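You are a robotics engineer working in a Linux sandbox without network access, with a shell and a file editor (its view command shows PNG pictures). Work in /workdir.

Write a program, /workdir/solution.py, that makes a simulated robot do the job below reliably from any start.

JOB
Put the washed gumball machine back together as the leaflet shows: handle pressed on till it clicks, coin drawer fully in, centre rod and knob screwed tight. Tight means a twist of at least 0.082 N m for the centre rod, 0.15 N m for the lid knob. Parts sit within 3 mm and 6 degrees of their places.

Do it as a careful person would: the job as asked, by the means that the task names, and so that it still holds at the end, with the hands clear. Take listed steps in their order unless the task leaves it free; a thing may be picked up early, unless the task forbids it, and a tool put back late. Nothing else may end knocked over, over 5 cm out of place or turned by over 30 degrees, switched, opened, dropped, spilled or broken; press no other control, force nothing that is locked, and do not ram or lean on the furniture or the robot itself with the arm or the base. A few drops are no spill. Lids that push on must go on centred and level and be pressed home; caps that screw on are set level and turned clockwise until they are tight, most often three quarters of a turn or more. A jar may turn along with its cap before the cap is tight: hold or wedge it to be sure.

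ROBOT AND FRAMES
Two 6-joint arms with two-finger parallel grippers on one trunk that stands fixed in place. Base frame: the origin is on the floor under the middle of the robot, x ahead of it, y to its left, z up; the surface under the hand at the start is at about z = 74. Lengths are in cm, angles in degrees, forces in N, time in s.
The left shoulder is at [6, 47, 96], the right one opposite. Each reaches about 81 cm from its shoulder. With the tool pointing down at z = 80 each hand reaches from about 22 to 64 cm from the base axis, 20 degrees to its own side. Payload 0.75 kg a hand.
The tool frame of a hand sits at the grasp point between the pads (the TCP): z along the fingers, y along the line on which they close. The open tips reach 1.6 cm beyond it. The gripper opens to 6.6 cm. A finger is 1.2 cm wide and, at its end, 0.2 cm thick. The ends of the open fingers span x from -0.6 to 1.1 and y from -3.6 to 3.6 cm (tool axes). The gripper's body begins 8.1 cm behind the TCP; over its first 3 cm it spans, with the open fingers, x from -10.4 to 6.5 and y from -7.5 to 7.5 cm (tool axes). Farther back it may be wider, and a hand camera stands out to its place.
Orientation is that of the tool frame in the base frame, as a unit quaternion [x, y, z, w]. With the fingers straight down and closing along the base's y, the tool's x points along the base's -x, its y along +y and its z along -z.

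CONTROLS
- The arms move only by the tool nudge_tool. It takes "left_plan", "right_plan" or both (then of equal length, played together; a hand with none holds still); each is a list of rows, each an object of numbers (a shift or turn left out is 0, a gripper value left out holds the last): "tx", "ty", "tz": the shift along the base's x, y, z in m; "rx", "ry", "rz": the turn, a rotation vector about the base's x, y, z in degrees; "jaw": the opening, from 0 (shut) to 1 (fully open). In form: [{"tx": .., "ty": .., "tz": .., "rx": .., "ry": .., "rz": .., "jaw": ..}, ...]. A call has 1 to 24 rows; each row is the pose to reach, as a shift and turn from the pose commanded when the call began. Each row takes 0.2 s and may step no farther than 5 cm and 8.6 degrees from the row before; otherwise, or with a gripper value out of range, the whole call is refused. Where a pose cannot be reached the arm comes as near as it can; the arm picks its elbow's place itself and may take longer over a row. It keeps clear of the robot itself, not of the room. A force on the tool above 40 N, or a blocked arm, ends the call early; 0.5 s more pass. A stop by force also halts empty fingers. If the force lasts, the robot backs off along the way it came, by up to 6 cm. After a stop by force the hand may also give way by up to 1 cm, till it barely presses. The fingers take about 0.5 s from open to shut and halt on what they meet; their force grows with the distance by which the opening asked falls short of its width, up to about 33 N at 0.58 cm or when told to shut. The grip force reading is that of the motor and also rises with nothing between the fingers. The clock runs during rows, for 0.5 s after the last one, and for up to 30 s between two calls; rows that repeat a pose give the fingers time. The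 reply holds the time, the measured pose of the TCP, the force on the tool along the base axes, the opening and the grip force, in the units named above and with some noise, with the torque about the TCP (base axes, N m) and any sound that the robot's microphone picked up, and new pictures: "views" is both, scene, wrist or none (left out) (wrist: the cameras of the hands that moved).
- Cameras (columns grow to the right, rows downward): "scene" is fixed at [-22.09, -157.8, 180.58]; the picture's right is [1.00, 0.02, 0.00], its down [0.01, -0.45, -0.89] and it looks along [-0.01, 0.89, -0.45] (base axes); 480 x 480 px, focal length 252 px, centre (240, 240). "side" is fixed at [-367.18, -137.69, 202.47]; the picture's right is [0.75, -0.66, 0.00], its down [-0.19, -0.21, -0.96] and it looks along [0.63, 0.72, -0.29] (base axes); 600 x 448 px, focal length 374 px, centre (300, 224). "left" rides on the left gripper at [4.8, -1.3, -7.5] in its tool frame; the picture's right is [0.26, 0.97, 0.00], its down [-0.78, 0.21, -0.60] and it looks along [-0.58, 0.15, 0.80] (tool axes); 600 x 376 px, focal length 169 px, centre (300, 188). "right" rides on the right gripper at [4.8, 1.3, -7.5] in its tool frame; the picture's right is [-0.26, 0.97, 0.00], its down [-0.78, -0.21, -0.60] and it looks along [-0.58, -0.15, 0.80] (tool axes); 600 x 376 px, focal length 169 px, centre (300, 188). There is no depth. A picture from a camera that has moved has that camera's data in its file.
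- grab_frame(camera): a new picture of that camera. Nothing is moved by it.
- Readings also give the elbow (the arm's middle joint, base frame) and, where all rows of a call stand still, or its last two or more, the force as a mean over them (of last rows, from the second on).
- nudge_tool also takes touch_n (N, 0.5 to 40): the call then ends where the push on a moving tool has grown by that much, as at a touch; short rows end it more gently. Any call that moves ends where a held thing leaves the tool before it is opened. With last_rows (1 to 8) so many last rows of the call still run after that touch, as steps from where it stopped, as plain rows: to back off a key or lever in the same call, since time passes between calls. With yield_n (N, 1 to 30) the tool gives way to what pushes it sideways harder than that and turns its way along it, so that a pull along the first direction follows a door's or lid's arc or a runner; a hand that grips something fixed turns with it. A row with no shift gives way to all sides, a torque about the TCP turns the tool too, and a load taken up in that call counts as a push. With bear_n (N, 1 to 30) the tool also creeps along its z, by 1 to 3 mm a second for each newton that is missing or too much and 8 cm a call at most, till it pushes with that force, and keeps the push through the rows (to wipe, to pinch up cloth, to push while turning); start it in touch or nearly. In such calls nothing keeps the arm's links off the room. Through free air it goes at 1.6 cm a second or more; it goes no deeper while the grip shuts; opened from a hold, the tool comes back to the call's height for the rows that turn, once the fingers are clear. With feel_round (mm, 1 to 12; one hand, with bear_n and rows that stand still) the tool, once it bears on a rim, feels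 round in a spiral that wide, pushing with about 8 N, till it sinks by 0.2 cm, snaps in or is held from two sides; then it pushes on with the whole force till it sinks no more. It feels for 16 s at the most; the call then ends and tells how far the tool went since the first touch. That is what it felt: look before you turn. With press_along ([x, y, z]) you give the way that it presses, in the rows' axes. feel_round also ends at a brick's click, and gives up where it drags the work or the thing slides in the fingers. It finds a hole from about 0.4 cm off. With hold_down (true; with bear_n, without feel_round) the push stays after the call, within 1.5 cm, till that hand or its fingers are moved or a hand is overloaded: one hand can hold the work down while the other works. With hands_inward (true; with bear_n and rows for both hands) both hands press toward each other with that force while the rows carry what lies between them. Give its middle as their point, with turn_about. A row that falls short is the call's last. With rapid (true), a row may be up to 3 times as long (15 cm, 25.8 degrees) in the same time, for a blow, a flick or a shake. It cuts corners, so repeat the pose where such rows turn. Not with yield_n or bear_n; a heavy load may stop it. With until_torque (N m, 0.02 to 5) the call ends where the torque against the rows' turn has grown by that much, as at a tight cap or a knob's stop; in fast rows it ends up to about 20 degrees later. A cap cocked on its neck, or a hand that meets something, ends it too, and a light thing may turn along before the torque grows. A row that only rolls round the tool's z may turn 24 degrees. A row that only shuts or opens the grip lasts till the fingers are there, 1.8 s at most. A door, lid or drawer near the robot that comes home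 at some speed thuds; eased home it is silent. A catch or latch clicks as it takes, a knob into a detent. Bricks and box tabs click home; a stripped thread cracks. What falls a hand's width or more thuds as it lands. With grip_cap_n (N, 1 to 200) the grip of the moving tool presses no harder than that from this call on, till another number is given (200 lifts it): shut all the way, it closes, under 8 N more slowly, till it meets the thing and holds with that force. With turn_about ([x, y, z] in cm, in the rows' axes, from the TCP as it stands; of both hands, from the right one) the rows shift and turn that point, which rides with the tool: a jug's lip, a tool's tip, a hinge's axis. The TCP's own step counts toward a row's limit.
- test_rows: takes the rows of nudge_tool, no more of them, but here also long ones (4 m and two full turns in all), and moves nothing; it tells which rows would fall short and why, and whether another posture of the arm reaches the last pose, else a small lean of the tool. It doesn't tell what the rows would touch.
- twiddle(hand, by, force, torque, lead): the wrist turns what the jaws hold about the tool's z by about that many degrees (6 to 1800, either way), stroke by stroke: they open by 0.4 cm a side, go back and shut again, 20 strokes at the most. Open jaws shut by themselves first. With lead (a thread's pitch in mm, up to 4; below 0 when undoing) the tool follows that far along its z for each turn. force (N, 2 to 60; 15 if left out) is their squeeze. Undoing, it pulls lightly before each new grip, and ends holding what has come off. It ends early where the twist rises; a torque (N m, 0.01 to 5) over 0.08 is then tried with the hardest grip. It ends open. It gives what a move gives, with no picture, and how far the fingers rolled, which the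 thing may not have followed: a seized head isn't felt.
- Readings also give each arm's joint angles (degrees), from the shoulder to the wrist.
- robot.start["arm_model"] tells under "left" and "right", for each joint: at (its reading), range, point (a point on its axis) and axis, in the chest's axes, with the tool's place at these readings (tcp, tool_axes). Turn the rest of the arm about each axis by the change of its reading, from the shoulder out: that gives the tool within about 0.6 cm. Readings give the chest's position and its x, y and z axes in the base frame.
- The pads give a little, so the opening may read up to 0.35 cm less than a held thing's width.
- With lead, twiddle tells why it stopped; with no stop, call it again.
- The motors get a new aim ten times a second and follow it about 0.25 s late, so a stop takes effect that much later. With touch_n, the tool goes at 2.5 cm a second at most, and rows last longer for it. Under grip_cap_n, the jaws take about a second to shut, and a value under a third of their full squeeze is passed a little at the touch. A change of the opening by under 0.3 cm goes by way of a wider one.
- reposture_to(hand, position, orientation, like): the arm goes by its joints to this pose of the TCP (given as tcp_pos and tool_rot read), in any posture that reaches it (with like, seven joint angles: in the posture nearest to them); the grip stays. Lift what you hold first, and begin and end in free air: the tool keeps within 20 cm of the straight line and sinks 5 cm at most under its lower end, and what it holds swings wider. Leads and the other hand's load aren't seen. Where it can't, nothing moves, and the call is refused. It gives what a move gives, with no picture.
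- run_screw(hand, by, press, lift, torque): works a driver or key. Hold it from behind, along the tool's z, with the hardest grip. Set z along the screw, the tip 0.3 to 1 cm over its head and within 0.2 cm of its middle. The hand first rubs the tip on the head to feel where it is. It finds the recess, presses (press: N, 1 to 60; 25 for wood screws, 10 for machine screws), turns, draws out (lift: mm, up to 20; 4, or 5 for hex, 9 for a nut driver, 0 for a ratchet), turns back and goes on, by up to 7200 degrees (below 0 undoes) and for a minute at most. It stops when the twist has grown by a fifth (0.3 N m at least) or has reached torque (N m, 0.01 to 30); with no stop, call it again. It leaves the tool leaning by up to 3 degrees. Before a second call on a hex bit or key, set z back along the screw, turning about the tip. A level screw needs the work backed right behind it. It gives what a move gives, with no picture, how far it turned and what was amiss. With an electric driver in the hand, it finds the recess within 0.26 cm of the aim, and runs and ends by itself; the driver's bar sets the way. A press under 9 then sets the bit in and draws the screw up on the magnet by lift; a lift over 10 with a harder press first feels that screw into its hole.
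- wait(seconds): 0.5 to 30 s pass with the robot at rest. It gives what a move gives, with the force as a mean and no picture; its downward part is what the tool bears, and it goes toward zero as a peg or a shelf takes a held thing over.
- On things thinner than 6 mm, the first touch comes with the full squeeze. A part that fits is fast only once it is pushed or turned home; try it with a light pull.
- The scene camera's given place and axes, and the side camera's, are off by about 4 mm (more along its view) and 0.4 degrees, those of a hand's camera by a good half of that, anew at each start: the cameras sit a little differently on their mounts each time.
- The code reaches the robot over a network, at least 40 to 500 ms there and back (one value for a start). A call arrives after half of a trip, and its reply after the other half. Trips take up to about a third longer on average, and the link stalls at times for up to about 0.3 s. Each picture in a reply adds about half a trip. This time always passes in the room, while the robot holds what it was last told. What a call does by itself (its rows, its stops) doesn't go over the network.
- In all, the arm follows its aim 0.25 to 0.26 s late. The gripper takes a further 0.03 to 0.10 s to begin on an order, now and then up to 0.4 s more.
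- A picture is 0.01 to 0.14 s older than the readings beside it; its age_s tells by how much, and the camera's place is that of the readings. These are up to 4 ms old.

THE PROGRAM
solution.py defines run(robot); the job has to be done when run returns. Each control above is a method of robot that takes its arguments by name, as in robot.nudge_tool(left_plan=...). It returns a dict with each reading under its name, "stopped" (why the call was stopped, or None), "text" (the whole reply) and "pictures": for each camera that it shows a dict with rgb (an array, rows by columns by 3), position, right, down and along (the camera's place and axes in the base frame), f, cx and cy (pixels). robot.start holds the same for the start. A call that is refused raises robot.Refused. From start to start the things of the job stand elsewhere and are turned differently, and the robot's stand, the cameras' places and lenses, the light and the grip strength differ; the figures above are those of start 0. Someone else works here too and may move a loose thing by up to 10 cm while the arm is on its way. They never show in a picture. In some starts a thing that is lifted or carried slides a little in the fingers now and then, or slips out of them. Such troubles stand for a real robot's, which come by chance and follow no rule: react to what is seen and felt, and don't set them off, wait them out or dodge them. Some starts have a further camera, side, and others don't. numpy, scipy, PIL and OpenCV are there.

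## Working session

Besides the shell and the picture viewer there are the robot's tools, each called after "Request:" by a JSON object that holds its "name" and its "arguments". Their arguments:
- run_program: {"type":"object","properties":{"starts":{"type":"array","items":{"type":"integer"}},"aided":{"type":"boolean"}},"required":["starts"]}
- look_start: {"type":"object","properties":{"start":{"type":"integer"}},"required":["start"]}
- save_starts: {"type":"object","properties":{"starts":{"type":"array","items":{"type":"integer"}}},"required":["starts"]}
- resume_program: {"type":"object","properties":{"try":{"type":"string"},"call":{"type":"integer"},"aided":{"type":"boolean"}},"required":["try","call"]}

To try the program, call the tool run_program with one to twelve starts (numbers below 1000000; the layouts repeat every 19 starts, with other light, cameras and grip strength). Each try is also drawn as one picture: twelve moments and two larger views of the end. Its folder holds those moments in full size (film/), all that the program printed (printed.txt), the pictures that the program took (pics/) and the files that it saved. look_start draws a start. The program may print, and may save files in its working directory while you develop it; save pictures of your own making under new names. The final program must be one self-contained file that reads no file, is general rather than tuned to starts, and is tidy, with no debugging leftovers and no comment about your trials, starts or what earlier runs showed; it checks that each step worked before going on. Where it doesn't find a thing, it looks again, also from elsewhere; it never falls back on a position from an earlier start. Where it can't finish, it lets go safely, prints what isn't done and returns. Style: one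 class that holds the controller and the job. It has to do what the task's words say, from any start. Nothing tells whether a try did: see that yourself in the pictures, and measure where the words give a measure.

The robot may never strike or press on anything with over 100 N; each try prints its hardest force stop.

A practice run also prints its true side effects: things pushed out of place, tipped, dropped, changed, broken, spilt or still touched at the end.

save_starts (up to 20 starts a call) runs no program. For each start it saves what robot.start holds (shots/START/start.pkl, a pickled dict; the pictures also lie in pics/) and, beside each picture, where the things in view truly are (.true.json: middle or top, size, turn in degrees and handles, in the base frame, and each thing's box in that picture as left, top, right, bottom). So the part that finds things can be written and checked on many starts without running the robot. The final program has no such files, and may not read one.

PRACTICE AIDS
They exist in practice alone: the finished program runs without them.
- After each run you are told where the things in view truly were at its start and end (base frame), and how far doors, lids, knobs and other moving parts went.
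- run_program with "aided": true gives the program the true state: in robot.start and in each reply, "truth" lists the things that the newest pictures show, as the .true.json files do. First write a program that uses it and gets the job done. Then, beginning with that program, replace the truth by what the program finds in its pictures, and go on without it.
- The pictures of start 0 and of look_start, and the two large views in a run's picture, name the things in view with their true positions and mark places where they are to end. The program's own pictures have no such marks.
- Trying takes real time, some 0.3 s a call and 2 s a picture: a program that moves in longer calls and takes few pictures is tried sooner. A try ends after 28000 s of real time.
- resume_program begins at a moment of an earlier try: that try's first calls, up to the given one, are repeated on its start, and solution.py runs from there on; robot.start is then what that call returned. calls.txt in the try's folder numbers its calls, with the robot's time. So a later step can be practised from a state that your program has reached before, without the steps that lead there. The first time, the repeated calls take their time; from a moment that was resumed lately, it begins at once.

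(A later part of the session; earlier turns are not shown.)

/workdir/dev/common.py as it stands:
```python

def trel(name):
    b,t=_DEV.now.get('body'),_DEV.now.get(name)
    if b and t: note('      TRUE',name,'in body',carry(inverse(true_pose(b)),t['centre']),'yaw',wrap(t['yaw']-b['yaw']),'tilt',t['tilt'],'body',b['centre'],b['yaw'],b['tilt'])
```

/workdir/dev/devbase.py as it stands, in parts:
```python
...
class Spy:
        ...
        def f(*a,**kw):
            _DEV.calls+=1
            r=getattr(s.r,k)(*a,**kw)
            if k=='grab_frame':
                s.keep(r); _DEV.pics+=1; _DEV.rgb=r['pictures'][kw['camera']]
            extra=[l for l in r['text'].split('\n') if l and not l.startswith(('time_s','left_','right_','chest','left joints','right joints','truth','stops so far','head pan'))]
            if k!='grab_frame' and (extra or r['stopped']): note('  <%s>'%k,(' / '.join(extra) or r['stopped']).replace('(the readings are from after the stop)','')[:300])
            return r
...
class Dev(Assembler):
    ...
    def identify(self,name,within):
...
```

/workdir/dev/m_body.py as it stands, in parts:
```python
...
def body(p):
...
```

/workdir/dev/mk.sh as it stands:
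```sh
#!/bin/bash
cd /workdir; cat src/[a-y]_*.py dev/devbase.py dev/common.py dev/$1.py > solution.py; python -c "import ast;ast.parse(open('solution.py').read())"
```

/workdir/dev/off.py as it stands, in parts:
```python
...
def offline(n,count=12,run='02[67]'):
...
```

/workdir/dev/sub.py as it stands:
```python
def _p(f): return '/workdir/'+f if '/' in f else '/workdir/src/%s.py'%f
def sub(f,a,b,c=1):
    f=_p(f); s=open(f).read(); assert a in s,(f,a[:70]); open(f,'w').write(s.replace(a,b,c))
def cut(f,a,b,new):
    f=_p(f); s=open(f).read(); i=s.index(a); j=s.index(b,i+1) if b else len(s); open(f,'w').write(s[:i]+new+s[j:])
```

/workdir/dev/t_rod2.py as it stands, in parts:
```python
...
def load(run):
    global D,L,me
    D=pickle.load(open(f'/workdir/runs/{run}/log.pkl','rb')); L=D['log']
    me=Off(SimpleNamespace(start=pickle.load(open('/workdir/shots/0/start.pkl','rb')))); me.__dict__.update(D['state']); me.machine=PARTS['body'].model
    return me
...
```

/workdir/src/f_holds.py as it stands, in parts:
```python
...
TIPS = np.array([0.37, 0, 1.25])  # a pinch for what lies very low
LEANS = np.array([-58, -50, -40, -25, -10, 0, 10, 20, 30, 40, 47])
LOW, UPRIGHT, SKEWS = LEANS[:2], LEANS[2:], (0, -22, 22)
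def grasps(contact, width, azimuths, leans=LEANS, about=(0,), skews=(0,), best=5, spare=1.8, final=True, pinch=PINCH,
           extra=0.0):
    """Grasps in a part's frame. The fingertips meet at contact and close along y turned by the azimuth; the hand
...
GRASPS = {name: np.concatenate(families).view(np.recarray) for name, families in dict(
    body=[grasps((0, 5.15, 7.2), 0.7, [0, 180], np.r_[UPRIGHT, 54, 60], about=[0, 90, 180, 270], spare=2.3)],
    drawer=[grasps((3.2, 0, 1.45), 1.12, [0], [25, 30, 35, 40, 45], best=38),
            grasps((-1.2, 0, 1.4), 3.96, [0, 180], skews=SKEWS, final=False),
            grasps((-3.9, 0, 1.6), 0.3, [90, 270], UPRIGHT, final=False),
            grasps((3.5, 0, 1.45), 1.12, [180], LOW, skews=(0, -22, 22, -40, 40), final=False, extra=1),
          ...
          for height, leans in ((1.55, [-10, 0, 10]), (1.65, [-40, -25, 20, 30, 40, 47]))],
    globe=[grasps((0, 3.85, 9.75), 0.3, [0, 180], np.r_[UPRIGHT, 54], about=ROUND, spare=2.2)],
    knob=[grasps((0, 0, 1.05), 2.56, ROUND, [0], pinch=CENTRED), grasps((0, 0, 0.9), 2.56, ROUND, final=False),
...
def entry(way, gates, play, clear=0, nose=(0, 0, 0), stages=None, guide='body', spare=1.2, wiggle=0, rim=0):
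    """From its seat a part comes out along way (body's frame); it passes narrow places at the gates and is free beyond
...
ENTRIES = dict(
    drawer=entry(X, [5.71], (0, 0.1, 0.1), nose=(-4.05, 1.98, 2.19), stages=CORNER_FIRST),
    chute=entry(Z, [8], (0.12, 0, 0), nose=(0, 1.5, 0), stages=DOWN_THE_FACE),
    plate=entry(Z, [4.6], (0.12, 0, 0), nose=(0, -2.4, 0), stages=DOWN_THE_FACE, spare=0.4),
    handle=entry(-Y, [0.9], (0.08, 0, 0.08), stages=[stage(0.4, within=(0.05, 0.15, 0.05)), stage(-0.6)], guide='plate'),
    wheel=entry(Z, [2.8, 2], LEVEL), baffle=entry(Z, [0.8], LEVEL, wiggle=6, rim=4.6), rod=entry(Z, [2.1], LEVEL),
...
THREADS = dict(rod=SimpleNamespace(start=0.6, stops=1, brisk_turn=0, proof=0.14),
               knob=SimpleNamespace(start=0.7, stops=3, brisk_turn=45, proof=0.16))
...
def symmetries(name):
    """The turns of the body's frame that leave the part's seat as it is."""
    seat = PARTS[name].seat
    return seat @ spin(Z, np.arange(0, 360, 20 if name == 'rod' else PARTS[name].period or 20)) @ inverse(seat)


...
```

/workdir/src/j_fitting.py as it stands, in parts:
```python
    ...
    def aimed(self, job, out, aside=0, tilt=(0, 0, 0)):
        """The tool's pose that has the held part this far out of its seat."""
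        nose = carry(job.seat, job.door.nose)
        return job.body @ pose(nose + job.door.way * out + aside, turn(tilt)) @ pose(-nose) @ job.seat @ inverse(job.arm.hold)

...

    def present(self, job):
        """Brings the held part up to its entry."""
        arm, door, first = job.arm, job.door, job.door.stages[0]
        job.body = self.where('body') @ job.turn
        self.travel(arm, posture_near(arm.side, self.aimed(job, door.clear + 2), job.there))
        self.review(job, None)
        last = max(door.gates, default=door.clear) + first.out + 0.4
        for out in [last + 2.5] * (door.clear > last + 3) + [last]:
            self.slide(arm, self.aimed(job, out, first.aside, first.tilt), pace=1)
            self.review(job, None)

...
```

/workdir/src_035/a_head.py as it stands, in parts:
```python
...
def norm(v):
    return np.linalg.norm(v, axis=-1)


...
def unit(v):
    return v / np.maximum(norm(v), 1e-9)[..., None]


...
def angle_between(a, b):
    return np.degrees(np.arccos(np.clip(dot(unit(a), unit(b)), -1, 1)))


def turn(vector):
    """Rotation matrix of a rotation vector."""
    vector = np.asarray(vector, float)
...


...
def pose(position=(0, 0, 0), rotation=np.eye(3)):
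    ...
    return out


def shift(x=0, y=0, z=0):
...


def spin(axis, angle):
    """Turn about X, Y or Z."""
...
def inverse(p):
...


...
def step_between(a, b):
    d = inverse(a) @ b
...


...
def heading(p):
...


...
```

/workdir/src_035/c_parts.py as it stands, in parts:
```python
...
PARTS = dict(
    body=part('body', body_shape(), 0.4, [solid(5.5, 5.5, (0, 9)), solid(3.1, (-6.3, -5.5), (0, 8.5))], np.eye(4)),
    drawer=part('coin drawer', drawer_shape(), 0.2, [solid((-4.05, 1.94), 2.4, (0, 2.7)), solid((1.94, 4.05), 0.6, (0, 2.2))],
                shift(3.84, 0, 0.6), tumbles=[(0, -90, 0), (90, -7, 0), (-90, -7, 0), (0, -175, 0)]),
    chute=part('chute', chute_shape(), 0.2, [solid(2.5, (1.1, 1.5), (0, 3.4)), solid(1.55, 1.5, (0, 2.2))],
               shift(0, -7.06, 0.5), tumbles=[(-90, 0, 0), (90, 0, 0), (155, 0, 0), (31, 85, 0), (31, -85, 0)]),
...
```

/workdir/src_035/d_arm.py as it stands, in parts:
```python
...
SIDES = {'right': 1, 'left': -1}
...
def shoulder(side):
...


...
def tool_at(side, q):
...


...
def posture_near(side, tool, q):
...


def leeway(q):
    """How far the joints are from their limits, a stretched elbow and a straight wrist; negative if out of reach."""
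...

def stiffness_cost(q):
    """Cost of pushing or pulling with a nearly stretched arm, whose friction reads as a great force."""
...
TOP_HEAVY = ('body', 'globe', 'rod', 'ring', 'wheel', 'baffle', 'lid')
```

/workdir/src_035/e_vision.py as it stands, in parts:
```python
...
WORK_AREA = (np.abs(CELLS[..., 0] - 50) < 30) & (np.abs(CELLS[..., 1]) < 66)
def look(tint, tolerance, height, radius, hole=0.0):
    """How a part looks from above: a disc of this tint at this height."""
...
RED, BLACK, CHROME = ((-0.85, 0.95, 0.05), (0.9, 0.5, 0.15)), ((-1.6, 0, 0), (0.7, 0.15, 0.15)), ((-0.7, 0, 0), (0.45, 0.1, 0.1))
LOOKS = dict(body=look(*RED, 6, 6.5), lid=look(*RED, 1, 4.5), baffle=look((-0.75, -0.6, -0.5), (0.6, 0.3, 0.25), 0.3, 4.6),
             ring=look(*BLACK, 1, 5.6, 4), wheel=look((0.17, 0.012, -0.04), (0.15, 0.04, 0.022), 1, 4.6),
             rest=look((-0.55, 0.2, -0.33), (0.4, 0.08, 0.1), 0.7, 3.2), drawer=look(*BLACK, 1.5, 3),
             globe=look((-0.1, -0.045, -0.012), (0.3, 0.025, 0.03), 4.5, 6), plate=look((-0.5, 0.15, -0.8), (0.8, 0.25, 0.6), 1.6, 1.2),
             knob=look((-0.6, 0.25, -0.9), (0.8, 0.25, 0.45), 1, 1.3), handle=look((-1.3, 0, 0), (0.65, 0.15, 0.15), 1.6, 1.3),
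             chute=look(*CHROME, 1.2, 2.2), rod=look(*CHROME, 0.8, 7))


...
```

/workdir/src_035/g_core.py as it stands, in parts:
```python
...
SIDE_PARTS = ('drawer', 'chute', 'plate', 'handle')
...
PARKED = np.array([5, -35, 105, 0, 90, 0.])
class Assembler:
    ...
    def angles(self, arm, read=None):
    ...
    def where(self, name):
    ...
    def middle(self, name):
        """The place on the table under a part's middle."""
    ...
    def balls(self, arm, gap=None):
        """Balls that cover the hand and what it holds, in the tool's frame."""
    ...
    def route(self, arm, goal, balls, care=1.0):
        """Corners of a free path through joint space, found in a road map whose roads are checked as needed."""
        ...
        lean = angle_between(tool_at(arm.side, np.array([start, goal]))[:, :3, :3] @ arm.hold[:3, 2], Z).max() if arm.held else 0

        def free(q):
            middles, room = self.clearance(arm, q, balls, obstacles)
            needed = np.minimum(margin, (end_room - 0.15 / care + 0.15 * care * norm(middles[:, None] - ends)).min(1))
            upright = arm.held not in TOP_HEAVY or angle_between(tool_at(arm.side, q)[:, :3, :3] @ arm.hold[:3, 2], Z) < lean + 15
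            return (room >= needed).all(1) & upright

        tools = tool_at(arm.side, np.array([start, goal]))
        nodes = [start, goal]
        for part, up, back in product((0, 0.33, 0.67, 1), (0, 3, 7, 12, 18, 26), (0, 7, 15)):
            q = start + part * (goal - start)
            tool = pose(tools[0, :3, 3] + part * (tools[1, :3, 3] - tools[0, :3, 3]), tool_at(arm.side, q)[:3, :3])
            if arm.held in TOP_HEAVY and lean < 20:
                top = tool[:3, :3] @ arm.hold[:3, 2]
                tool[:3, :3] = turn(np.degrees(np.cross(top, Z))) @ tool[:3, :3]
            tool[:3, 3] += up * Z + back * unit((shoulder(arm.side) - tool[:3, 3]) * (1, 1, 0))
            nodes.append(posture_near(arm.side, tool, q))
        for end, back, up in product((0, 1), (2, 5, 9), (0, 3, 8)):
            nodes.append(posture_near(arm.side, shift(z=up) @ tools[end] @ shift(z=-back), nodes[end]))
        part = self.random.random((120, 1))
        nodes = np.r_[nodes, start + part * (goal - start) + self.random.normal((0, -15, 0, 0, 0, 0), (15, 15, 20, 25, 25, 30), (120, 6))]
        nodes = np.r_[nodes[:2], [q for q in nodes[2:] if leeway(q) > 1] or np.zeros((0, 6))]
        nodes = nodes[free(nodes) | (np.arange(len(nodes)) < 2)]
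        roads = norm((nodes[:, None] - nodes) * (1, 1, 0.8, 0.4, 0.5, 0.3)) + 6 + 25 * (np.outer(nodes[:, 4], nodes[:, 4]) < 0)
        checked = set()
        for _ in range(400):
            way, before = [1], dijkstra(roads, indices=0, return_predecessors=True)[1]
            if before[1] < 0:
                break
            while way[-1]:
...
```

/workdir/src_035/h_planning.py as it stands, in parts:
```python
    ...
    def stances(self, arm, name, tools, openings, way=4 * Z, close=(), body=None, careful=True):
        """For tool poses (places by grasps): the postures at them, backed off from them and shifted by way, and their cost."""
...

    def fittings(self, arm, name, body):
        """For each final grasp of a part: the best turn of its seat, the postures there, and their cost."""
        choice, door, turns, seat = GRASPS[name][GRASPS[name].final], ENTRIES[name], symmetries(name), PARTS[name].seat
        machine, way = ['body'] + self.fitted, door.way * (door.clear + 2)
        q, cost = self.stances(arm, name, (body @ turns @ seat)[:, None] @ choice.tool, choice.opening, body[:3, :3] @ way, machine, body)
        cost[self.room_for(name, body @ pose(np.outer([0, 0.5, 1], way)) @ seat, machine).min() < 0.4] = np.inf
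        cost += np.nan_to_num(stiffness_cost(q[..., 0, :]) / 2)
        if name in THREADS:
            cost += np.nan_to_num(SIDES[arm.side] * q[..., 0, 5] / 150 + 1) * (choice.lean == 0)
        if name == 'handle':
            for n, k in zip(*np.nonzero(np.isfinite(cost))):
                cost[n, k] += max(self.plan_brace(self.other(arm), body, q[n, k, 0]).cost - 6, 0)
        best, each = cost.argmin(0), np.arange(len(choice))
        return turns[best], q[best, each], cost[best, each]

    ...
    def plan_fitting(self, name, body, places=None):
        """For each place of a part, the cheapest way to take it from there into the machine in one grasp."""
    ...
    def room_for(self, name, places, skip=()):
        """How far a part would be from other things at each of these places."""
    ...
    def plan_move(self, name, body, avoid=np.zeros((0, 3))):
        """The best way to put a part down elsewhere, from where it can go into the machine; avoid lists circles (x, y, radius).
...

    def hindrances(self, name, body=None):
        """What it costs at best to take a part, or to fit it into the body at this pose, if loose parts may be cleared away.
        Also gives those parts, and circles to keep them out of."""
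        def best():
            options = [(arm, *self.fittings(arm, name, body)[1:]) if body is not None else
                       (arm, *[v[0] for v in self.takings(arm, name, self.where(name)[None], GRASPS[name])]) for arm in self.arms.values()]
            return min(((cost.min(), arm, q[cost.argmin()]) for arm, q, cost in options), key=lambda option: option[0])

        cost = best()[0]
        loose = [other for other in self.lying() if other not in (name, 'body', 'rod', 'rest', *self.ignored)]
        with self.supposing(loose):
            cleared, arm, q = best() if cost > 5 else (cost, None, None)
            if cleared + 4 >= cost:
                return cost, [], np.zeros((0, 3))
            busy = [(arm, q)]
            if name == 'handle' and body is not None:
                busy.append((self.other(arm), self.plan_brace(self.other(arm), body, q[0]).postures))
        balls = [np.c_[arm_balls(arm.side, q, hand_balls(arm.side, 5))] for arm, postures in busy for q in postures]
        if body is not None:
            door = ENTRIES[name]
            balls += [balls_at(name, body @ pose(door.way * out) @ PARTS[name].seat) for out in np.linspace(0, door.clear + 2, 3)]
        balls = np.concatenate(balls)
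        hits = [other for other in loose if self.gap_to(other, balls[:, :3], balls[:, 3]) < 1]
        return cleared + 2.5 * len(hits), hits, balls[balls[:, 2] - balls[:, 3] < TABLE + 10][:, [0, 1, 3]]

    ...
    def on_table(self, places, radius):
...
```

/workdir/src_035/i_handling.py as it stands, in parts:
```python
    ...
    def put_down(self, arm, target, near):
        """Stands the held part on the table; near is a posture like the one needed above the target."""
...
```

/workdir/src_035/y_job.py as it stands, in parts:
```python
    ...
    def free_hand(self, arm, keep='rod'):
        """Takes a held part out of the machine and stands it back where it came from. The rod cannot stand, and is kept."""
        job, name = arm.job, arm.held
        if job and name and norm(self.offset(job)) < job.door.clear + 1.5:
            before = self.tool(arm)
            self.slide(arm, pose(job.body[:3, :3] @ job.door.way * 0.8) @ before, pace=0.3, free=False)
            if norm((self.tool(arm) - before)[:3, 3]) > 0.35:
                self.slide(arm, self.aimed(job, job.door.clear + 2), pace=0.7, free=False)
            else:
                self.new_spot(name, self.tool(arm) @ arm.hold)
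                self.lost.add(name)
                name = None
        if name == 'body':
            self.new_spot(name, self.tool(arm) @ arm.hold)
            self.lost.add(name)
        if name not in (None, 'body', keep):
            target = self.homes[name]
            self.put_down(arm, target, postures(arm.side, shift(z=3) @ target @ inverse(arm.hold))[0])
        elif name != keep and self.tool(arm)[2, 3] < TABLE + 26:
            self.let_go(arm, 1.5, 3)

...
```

View /tmp/a.png

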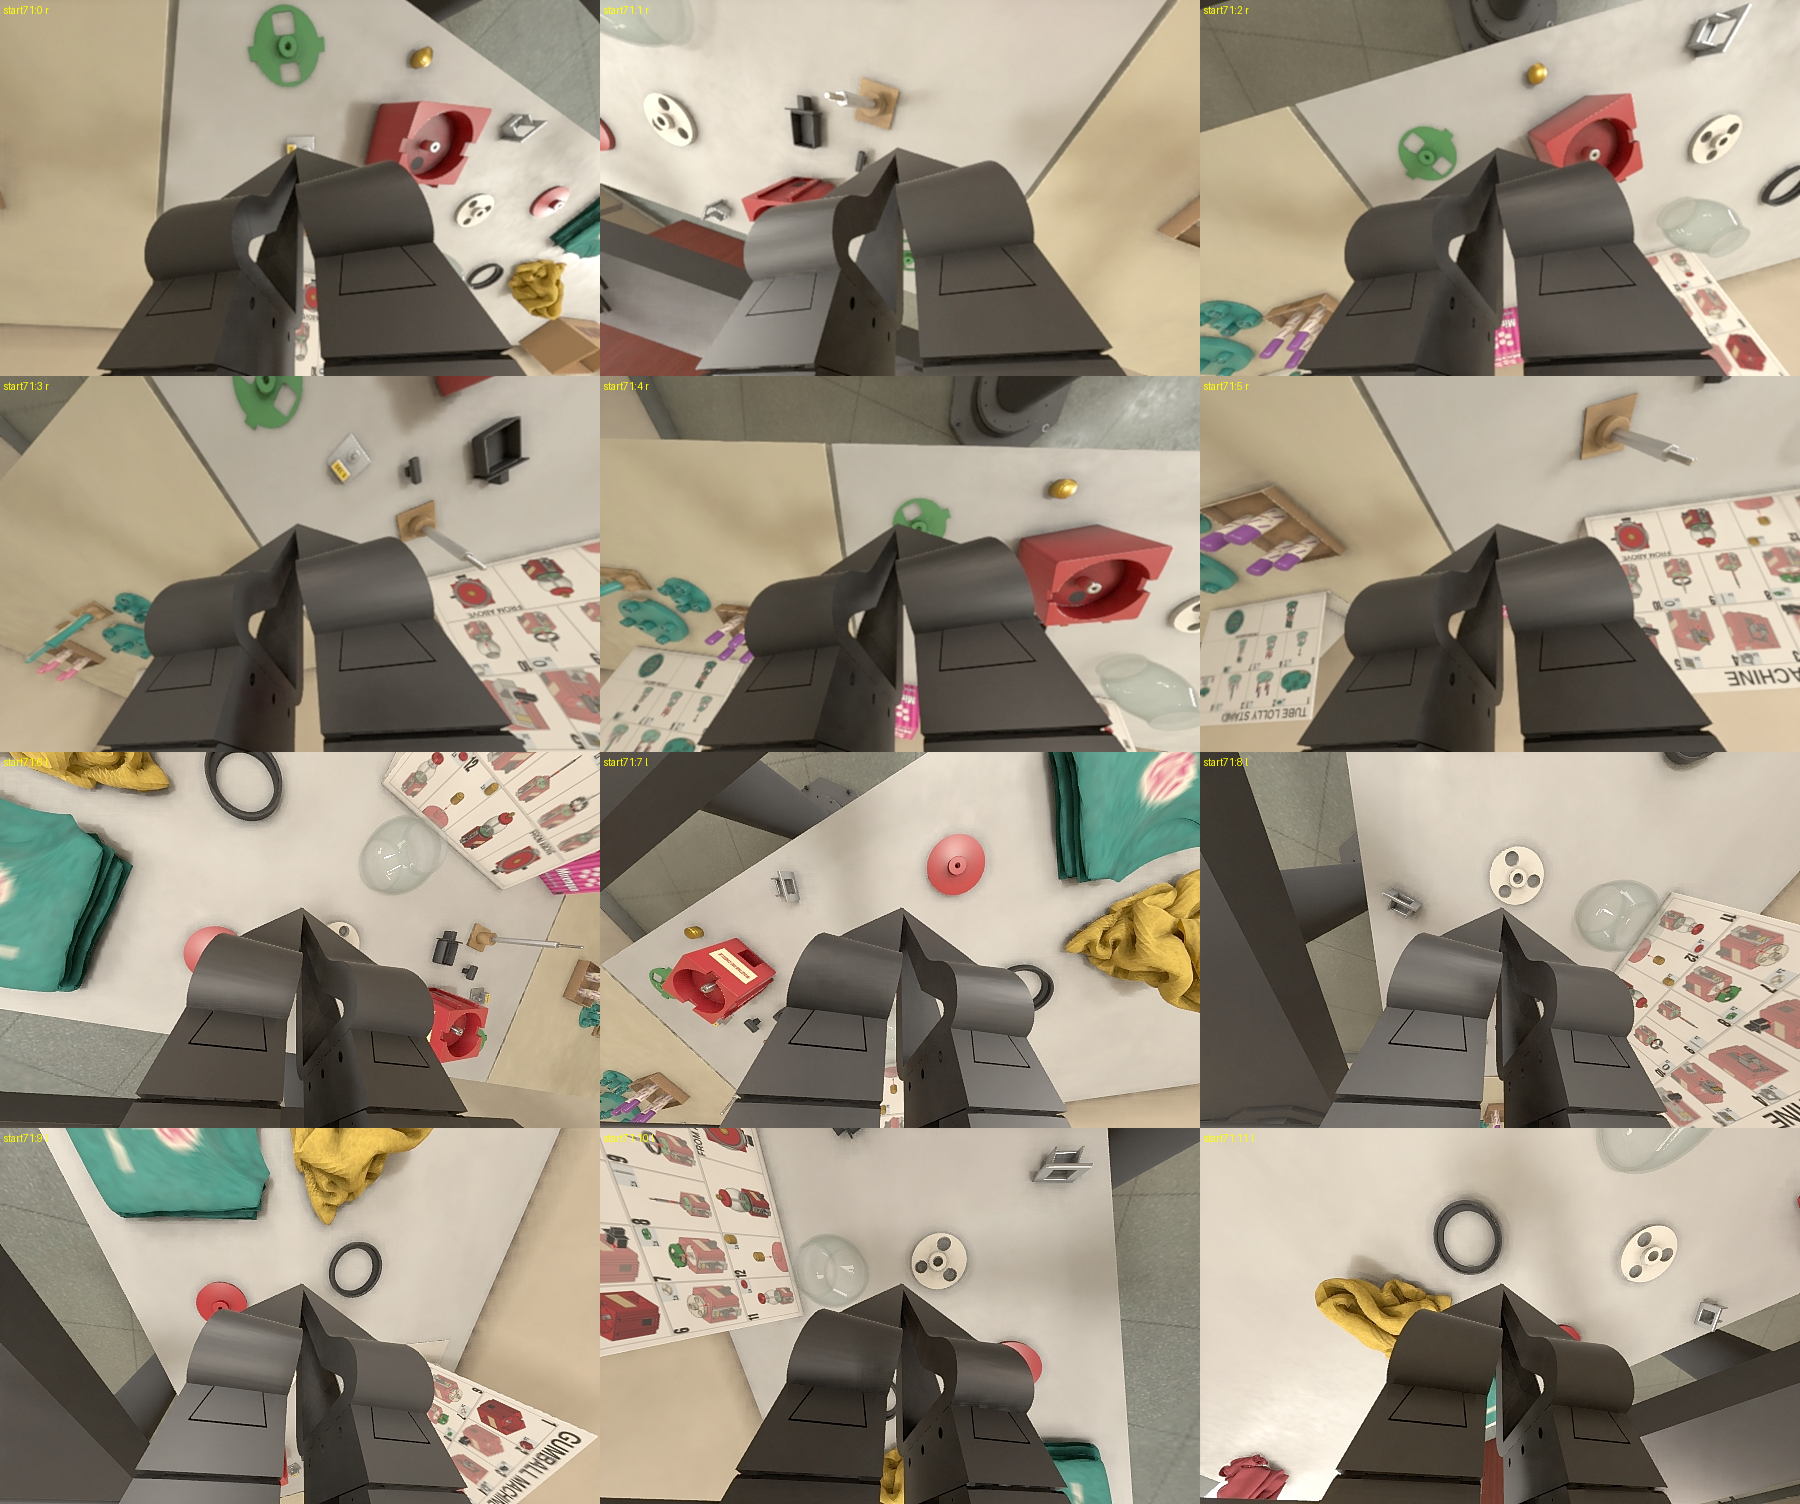

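```bash
cd /workdir; export OMP_NUM_THREADS=1; cat > dev/t_idall.py <<'E'
import sys,re
exec(open('/workdir/dev/off.py').read())
runs=[d for r in sys.argv[1].split(',') for d in sorted(glob.glob('/workdir/runs/%s_start*'%r))][int(sys.argv[2])::2]
if len(sys.argv)>3: LOOKS={k:LOOKS[k] for k in [*list(LOOKS)[:10],'chute','handle','rod']}
R=[]
for d in runs:
    r,n=re.search(r'(\d+)_start(\d+)',d).groups()
    try: me,T=offline(int(n),run=r)
    except Exception as e: print(d,e); continue
    _e=me.examine; _l=me.likely_places; like={}
    def ex(name,place,lies):
        r=_e(name,place,lies)
        if name in T: R.append((d[-11:],name,like.get(tuple(place),0),r.worth,r.sure,norm(place[:2]-T[name]['centre'][:2]),r.evidence))
        return r
    def lp(name,within):
        r=_l(name,within); like.update({tuple(p):l for p,l in r}); return r
    me.examine=ex; me.likely_places=lp
    res={n:me.identify(n,WORK_AREA) for n in LOOKS}
    bad=[(n,bool(res[n]),round(float(norm(me.middle(n)[:2]-T[n]['centre'][:2])),1) if n in me.spots and n in T else None) for n in LOOKS if not res[n] or (n in T and norm(me.middle(n)[:2]-T[n]['centre'][:2])>3.5)]
    if bad: print(d[-11:],bad,flush=True)
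pickle.dump(R,open('/tmp/R%s.pkl'%sys.argv[2],'wb')); print(len(runs),'done')
E
(timeout 570 python dev/t_idall.py 029,031,034,036 0 swap & timeout 570 python dev/t_idall.py 029,031,034,036 1 swap; wait)
python - <<'E'
import pickle,numpy as np
R=pickle.load(open('/tmp/R0.pkl','rb'))+pickle.load(open('/tmp/R1.pkl','rb'))
for n in dict.fromkeys(r[1] for r in R):
    t=np.array([r[2:4] for r in R if r[1]==n and r[5]<4]); f=np.array([r[2:4] for r in R if r[1]==n and r[5]>=4]).reshape(-1,2)
    print(n,len(t),'like',np.percentile(t[:,0],[0,5,50]).round(2),'worth',np.percentile(t[:,1],[0,5,50]).round(2),'| false',len(f),f[np.argsort(-(f[:,1]+.5*f[:,0]))[:4]].round(2).tolist())
E
```

```text
/029_start0 [('rod', False, 0.3)]
031_start52 [('plate', False, 2.2)]
031_start54 [('globe', False, 0.7)]
031_start51 [('plate', False, 0.8)]Traceback (most recent call last):
  File "<stdin>", line 2, in <module>
FileNotFoundError: [Errno 2] No such file or directory: '/tmp/R0.pkl'
```

```bash
cd /workdir; export OMP_NUM_THREADS=1; (python dev/t_idall.py 034,036 0 swap > /tmp/i0.txt 2>&1 & python dev/t_idall.py 034,036 1 swap > /tmp/i1.txt 2>&1; wait); cat /tmp/i0.txt /tmp/i1.txt
```

```text
034_start59 [('body', False, 1.0)]
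034_start61 [('globe', False, 0.2)]
034_start65 [('globe', False, 1.3)]
036_start75 [('rod', False, 0.7)]
11 done
11 done
```

```bash
cd /workdir; cat > /tmp/e.py <<'E'
exec(open('/workdir/dev/sub.py').read())
cut('h_planning',"    def fittings(self, arm, name, body):","        if name in THREADS:\n            cost += np.nan_to_num(SIDES",'''    def seatings(self, arm, name, body, turns, tools, openings):
        """Stances with a part in its seat, for each turn of that seat and each pose of the tool on the part."""
        machine, way = ['body'] + self.fitted, body[:3, :3] @ ENTRIES[name].way * (ENTRIES[name].clear + 2)
        q, cost = self.stances(arm, name, (body @ turns @ PARTS[name].seat)[:, None] @ tools, openings, way, machine, body)
        cost[self.room_for(name, pose(np.outer([0, 0.5, 1], way)) @ body @ PARTS[name].seat, machine).min() < 0.4] = np.inf
        return q, cost + np.nan_to_num(stiffness_cost(q[..., 0, :]) / 2)

    def fittings(self, arm, name, body):
        """For each final grasp of a part: the best turn of its seat, the postures there, and their cost."""
        choice, turns = GRASPS[name][GRASPS[name].final], symmetries(name)
        q, cost = self.seatings(arm, name, body, turns, choice.tool, choice.opening)
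''')
sub('h_planning',"    def hindrances(self, name, body=None):",'''    def plan_return(self, arm):
        """Where the held part can be stood back, as near as may be to where it came from, and the posture above that."""
        name, home = arm.held, self.homes[arm.held]
        steps = self.random.normal(0, (8, 8, 50), (500, 3)) * np.linspace(0, 1.5, 500)[:, None]
        places = shift(*steps[:, :2].T) @ pose(home[:3, 3]) @ spin(Z, steps[:, 2]) @ pose(-home[:3, 3]) @ home
        q, cost = (v[:, 0] for v in self.stances(arm, name, places[:, None] @ inverse(arm.hold), np.array([arm.gap + 1.8]), close=['rest']))
        cost += 0.3 * norm(steps[:, :2]) + 0.01 * np.abs(steps[:, 2]) + np.nan_to_num(0.01 * norm(q[:, 2] - self.angles(arm)))
        cost[1:] += 20 * ((self.room_for(name, places) < 1) | ~self.on_table(places, LOOKS[name].radius) | (name == 'rod'))[1:]
        return places[cost.argmin()], q[cost.argmin(), 2]

    def hindrances(self, name, body=None):''')
cut('y_job',"            target = self.homes[name]","        elif name != keep","            self.put_down(arm, *self.plan_return(arm))\n")
sub('j_fitting','''    def present(self, job):
        """Brings the held part up to its entry."""
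        arm, door, first = job.arm, job.door, job.door.stages[0]
''','''    def suit_turn(self, job):
        """Chooses the turn of a round part's seat anew, since the part may hang otherwise in the fingers than was planned."""
        arm, turns = job.arm, job.turn @ symmetries(job.name)
        q, cost = (v[:, 0] for v in self.seatings(arm, job.name, self.where('body'), turns, inverse(arm.hold), job.grasp.opening[None]))
        cost += np.nan_to_num(0.008 * norm(q[:, 2] - self.angles(arm)))
        cost[0] -= 1
        if np.isfinite(cost.min()):
            job.turn, job.there = turns[cost.argmin()], q[cost.argmin(), 2]

    def present(self, job):
        """Brings the held part up to its entry."""
        arm, door, first = job.arm, job.door, job.door.stages[0]
        if job.name not in (*SIDE_PARTS, *THREADS):
            self.suit_turn(job)
''')
cut('g_core',"        tools = tool_at(arm.side, np.array([start, goal]))\n        nodes = [start, goal]","        nodes = np.r_[nodes[:2], [q for q",'''        def righted(tool):
            if arm.held in TOP_HEAVY and lean < 20:
                top = tool[:3, :3] @ arm.hold[:3, 2]
                tool[:3, :3] = turn(unit(np.cross(top, Z) + 1e-9) * angle_between(top, Z)) @ tool[:3, :3]
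            return tool

        tools = tool_at(arm.side, np.array([start, goal]))
        nodes = [start, goal]
        for part, up, back in product(np.linspace(0, 1, 4 if care == 1 else 7), (0, 3, 7, 12, 18, 26), (0, 7, 15)):
            q = start + part * (goal - start)
            tool = righted(pose(tools[0, :3, 3] + part * (tools[1, :3, 3] - tools[0, :3, 3]), tool_at(arm.side, q)[:3, :3]))
            tool[:3, 3] += up * Z + back * unit((shoulder(arm.side) - tool[:3, 3]) * (1, 1, 0))
            nodes.append(posture_near(arm.side, tool, q))
        for end, back, up in product((0, 1), (2, 5, 9), (0, 3, 8)):
            nodes.append(posture_near(arm.side, shift(z=up) @ tools[end] @ shift(z=-back), nodes[end]))
        for part in self.random.random(120):
            q = start + part * (goal - start) + self.random.normal((0, -15, 0, 0, 0, 0), (15, 15, 20, 25, 25, 30))
            nodes.append(posture_near(arm.side, righted(tool_at(arm.side, q)), q))
''')
sub('g_core',"< lean + 15\n","< lean + 15 / care\n")
E
python /tmp/e.py; cat > dev/t_route.py <<'E'
__name__='x'; exec(open('/workdir/dev/t_rod2.py').read())
for run in ('036_start68','036_start73'):
    me=load(run); me.views=[]; arm=me.arms['left']; job=arm.job
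    for k in (0,1):
        if k: me.suit_turn(job)
        job.body=me.where('body')@job.turn
        goal=posture_near(arm.side,me.aimed(job,job.door.clear+2),job.there); print(run,'now',me.angles(arm),'goal',goal,leeway(goal))
        c=time.time()
        try:
            w=me.route(arm,goal,me.balls(arm)); q=np.concatenate([np.linspace(a,b,20) for a,b in zip(w,w[1:])]); print('  route',len(w),'max tilt',angle_between(tool_at(arm.side,q)[:,:3,:3]@arm.hold[:3,2],Z).max(),time.time()-c)
        except RuntimeError as e: print('  ',e,time.time()-c)
    t,q=me.plan_return(arm); print('  return',t[:3,3],me.homes['globe'][:3,3],heading(t)-heading(me.homes['globe']),q,len(me.route(arm,q,me.balls(arm))))
E
OMP_NUM_THREADS=1 python dev/t_route.py
```

```text
036_start68 now [ 32.03  53.94  45.38  14.15  53.67 150.78] goal [57.92   nan   nan   nan   nan   nan] -99.0
   no free way for the left arm 0.2528092861175537
036_start68 now [ 32.03  53.94  45.38  14.15  53.67 150.78] goal [57.92   nan   nan   nan   nan   nan] -99.0
   no free way for the left arm 0.23076558113098145
  return [61.84 10.86 73.73] [63.99 10.12 73.73] 8.57185292411586 [ 31.45  53.69  42.    16.54  62.94 157.83] 2
036_start73 now [ 31.07  58.2   36.54  17.5   60.66 146.3 ] goal [  63.46   12.46   74.61  -15.37   67.39 -128.72] 46.28022633879692
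  route 4 max tilt 32.23010884667236 19.446532249450684
036_start73 now [ 31.07  58.2   36.54  17.5   60.66 146.3 ] goal [ 45.3   11.63  75.77  27.68  81.85 129.04] 44.14973637502209
  route 3 max tilt 7.55584945664856 0.31056737899780273
  return [61.96  9.95 73.75] [64.5   8.98 73.75] 12.14703239140006 [ 31.12  52.35  45.47  20.14  59.32 155.27] 2
```

```bash
cd /workdir; for n in globe ring; do for f in runs/0{29,31,34,36}_start*/notes.txt; do grep -E "take $n|fetched $n" $f | grep -B1 fetched | grep -v '^--' | paste - - | awk '{print $6,$8,$10,$17,$18,$19,$20,$21,$22,$23,$24}'; done | sort -k2,2n | tr -d '[]' | awk '{printf "%s %d c%.1f | %.0f %.0f %.0f;  ", substr($1,1,1),$2,$3,$(NF-2),$(NF-1),$NF}'; echo; echo; done; python - <<'E'
import pickle,numpy as np
R=pickle.load(open('/tmp/R0.pkl','rb'))+pickle.load(open('/tmp/R1.pkl','rb'))
for n in dict.fromkeys(r[1] for r in R):
    t=np.array([r[2:4] for r in R if r[1]==n and r[5]<4]); f=np.array([r[2:4] for r in R if r[1]==n and r[5]>=4]).reshape(-1,2)
    print(n,len(t),'like',np.percentile(t[:,0],[0,10,50]).round(2),'worth',np.percentile(t[:,1],[0,10,50]).round(2),'| false',len(f),f[np.argsort(-(f[:,1]+.5*f[:,0]))[:4]].round(2).tolist())
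E
```

```text
l 10 c1.4 | -0 -0 0;  r 10 c1.3 | -0 -0 -0;  r 10 c1.4 | 0 1 -0;  r 10 c1.4 | -1 0 -0;  l 20 c2.0 | -2 0 0;  l 20 c2.0 | -1 -0 0;  l 20 c2.0 | -3 1 1;  l 20 c2.0 | -2 1 0;  l 30 c2.1 | -3 -1 -1;  l 30 c2.1 | -6 -1 -3;  l 30 c2.1 | -4 -1 -2;  l 30 c2.1 | -5 -1 -2;  l 30 c2.2 | -2 -1 -1;  l 30 c2.2 | -6 1 2;  l 30 c2.2 | -4 -1 -1;  l 30 c2.2 | -7 0 3;  l 30 c2.3 | -6 1 3;  l 30 c2.3 | -5 -1 -2;  l 30 c2.3 | -6 1 2;  l 30 c2.4 | -5 1 2;  l 30 c2.4 | -3 0 0;  l 30 c2.5 | -5 1 1;  l 30 c2.5 | -7 1 2;  l 30 c2.6 | -7 1 3;  l 30 c2.8 | -1 -0 -0;  l 30 c2.9 | -5 -0 -2;  l 30 c2.9 | -5 0 3;  l 30 c2.9 | -5 -1 -2;  l 30 c3.1 | -7 1 3;  l 30 c3.1 | -7 5 4;  l 30 c3.1 | -2 0 -1;  l 30 c3.2 | -4 -1 -1;  l 30 c3.2 | -4 -1 -2;  l 40 c4.0 | -2 -0 -2;  l 40 c4.0 | -4 1 4;  r 40 c4.2 | -3 -1 -2;  r 40 c4.2 | -3 -0 -2;  r 40 c4.2 | -3 1 2;  r 40 c4.3 | -3 1 2;  r 40 c4.3 | -1 0 -0;  l 47 c4.7 | -3 1 4;  l 54 c6.0 | 0 2 1;  l 54 c6.0 | 2 -0 -1;  

l 30 c2.0 | -0 -1 -0;  l 30 c2.0 | 2 -2 -1;  l 30 c2.1 | -0 -0 -1;  l 30 c2.1 | -0 -0 -1;  l 30 c2.1 | 0 1 -1;  l 30 c2.1 | 2 -1 -2;  l 30 c2.1 | 0 -0 -0;  l 30 c2.1 | -0 -0 -0;  l 30 c2.1 | -0 -1 0;  l 30 c2.1 | 1 -4 -0;  l 30 c2.1 | -0 -1 -0;  l 30 c2.1 | 3 -2 -0;  l 30 c2.2 | 0 -3 -0;  l 30 c2.2 | 1 1 1;  l 30 c2.2 | -1 -1 0;  l 30 c2.2 | -0 -1 0;  l 30 c2.2 | -1 -1 1;  l 30 c2.2 | -1 -1 1;  l 30 c2.2 | 1 4 0;  l 30 c2.3 | 0 1 1;  l 30 c2.3 | -0 0 1;  l 30 c2.3 | 0 -0 -1;  l 30 c2.3 | 0 1 0;  l 30 c2.3 | 0 -1 -0;  l 30 c2.3 | -0 1 1;  l 30 c2.3 | -1 -0 -0;  l 30 c2.3 | -1 1 -1;  l 30 c2.3 | 0 1 -1;  l 30 c2.4 | -0 1 0;  l 30 c2.4 | -0 1 -1;  l 30 c2.4 | -0 -1 0;  l 30 c2.4 | -0 -1 1;  l 30 c2.4 | -1 1 -0;  l 30 c2.5 | -1 -0 0;  l 30 c2.5 | 2 3 1;  l 30 c2.5 | -0 -1 -0;  l 30 c2.6 | -0 0 0;  l 30 c2.9 | -0 -1 1;  l 40 c3.6 | 2 -1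 2;  

body 22 like [0.23 0.25 0.38] worth [0.65 0.7  0.76] | false 16 [[0.21, 0.56], [0.14, 0.38], [0.45, 0.19], [0.41, 0.2]]
lid 22 like [0.56 0.7  0.81] worth [0.77 0.81 0.84] | false 0 []
baffle 22 like [0.54 0.63 0.66] worth [0.7  0.73 0.77] | false 0 []
ring 22 like [0.62 0.64 0.69] worth [0.5  0.55 0.61] | false 45 [[0.26, 0.23], [0.22, 0.23], [0.28, 0.2], [0.28, 0.19]]
wheel 22 like [0.17 0.27 0.49] worth [0.81 0.81 0.84] | false 0 []
rest 22 like [0.46 0.48 0.63] worth [0.5  0.54 0.63] | false 0 []
drawer 22 like [0.58 0.67 0.72] worth [0.5  0.58 0.61] | false 44 [[0.16, 0.45], [0.5, 0.26], [0.19, 0.4], [0.16, 0.4]]
globe 22 like [0.45 0.54 0.6 ] worth [0.41 0.49 0.58] | false 13 [[0.08, 0.31], [0.09, 0.31], [0.1, 0.26], [0.15, 0.23]]
plate 22 like [0.23 0.41 0.51] worth [0.55 0.58 0.64] | false 42 [[0.72, 0.33], [0.75, 0.31], [0.74, 0.3], [0.7, 0.3]]
knob 22 like [0.47 0.64 0.74] worth [0.49 0.5  0.58] | false 11 [[0.25, 0.43], [0.31, 0.4], [0.18, 0.41], [0.29, 0.3]]
chute 22 like [0.16 0.32 0.45] worth [0.58 0.6  0.63] | false 52 [[0.51, 0.34], [0.55, 0.3], [0.48, 0.32], [0.48, 0.3]]
handle 22 like [0.41 0.52 0.7 ] worth [0.55 0.6  0.68] | false 29 [[0.27, 0.45], [0.26, 0.43], [0.26, 0.43], [0.25, 0.43]]
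rod 22 like [0. 0. 0.] worth [0.41 0.53 0.61] | false 0 []
```

```bash
cd /workdir; cat > /tmp/e.py <<'E'
exec(open('/workdir/dev/sub.py').read())
sub('e_vision',"""handle=look((-1.3, 0, 0), (0.65, 0.15, 0.15), 1.6, 1.3),
             chute=look(*CHROME, 1.2, 2.2), rod=""","""chute=look(*CHROME, 1.2, 2.2),
             handle=look((-1.3, 0, 0), (0.65, 0.15, 0.15), 1.6, 1.3), rod=""")
sub('h_planning',"""choice.tool, choice.opening)
        if name in THREADS:""","""choice.tool, choice.opening)
        if name == 'globe':  # the hand must also be able to make up for the globe's sagging
            contact = spin(Z, choice.about) @ pose(GLOBE_RIM)
            sagged = contact @ spin(X, 9) @ inverse(contact) @ choice.tool
            cost = np.clip(self.seatings(arm, name, body, turns, sagged, choice.opening)[1], cost, cost + 6)
        if name in THREADS:""")
sub('f_holds',"grasps((0, 3.85, 9.75), 0.3,","grasps(GLOBE_RIM, 0.3,")
sub('f_holds',"LEANS = np.array([-58","GLOBE_RIM = np.array([0, 3.85, 9.75])\nLEANS = np.array([-58")
E
python /tmp/e.py; cat > dev/t_route.py <<'E'
__name__='x'; exec(open('/workdir/dev/t_rod2.py').read())
for run in ('036_start68','036_start73'):
    me=load(run); me.views=[]; arm=me.arms['left']; job=arm.job; me.setbacks=[]
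    g=job.grasp; c=spin(Z,g.about)@pose(GLOBE_RIM); s=c@spin(X,9)@inverse(c)@g.tool; act=spin(Z,g.about)@inverse(arm.hold)
    print(step_between(g.tool,s),step_between(g.tool,act))
    arm.held=None
    for a in me.arms.values(): a.read=PARKED
    t=time.time(); p=me.plan_fitting('globe',me.where('body'))[0]; print(p.arm.side,p.cost,p.grasp.lean,p.there,time.time()-t)
    t=time.time(); p=me.plan_move('globe',me.where('body')); print('  move',p.arm.side,p.cost,p.target[:2,3],time.time()-t)
E
OMP_NUM_THREADS=1 python dev/t_route.py; grep -B8 -A8 "body was missed" runs/036_start74/notes.txt | grep -v examine | cut -c1-170
```

```text
[-0.   -0.11  0.01 -7.79  0.   -4.5 ] [ 0.12 -0.18  0.13 -8.39 -4.73 -0.34]
left 3.572763745180206 40.0 [ 56.87  25.02  59.91  28.84  66.64 131.63] 1.5161526203155518
  move left 5.643809947921008 [57.89 17.26] 3.5697500705718994
[-0.   -0.11  0.01 -7.79  0.   -4.5 ] [-0.18 -0.26 -0.08 -9.35 -1.94 -2.15]
left 3.609877269177103 40.0 [  70.92   24.69   60.38  -38.83   85.13 -103.63] 1.3515820503234863
  move left 5.733913903786528 [31.87 28.82] 3.96551251411438
[151 c48 p18]    fit rod pic 17 score -1 weight 0.00 share 0.00 off [0. 0. 0. 0. 0. 0.] sd [0.2 0.2 0.1 0.2 0.3 2.4]
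[151 c48 p18]    fit chute pic 17 score -1 weight 0.00 share 0.00 off [0. 0. 0. 0. 0. 0.] sd [0.1 0.1 0.1 0.3 0.2 0.6]
[151 c48 p18] INSTALL drawer
[151 c48 p18] DRAG right [ 65.65 -11.49] 37.19 25.95
[151 c48 p18]   take body right lean 54.00 cost 25.95
[169 c51 p19]    fit body pic 18 score 0.74 weight 310.46 share 0.65 off [-0.08  0.13  0.09  0.19  0.02  0.23] sd [0.1 0.1 0.1 0.3 0.3 0.3]
[171 c53 p20]    fit body pic 19 score 0.69 weight 292.29 share 0.63 off [ 0.06  0.04  0.13  0.14 -0.14  0.87] sd [0.1 0.1 0.1 0.2 0.2 0.3]
[192 c60 p20]   gaps [1.99, 0.0]
[192 c60 p20] TROUBLE the body was missed lose < lose < take < take < drag
[197 c63 p20] FIND body
[197 c64 p20]   <nudge_tool> stopped in row 5 (right hand): the held thing left the tool; the commanded pose is now the measured one
[204 c67 p21]   identify body False lie [0] [ 64.85 -11.71] 50.25 views [20] cpu 2.18
[209 c69 p22]   identify body False lie [0] [ 64.85 -11.72] 50.26 views [20, 21] cpu 3.10
[216 c71 p23]   identify body True lie [0] [ 64.85 -11.67] 50.26 views [20, 21, 22] cpu 4.36
```

```bash
cd /workdir; dev/mk.sh xw
```

```text
(no output)
```

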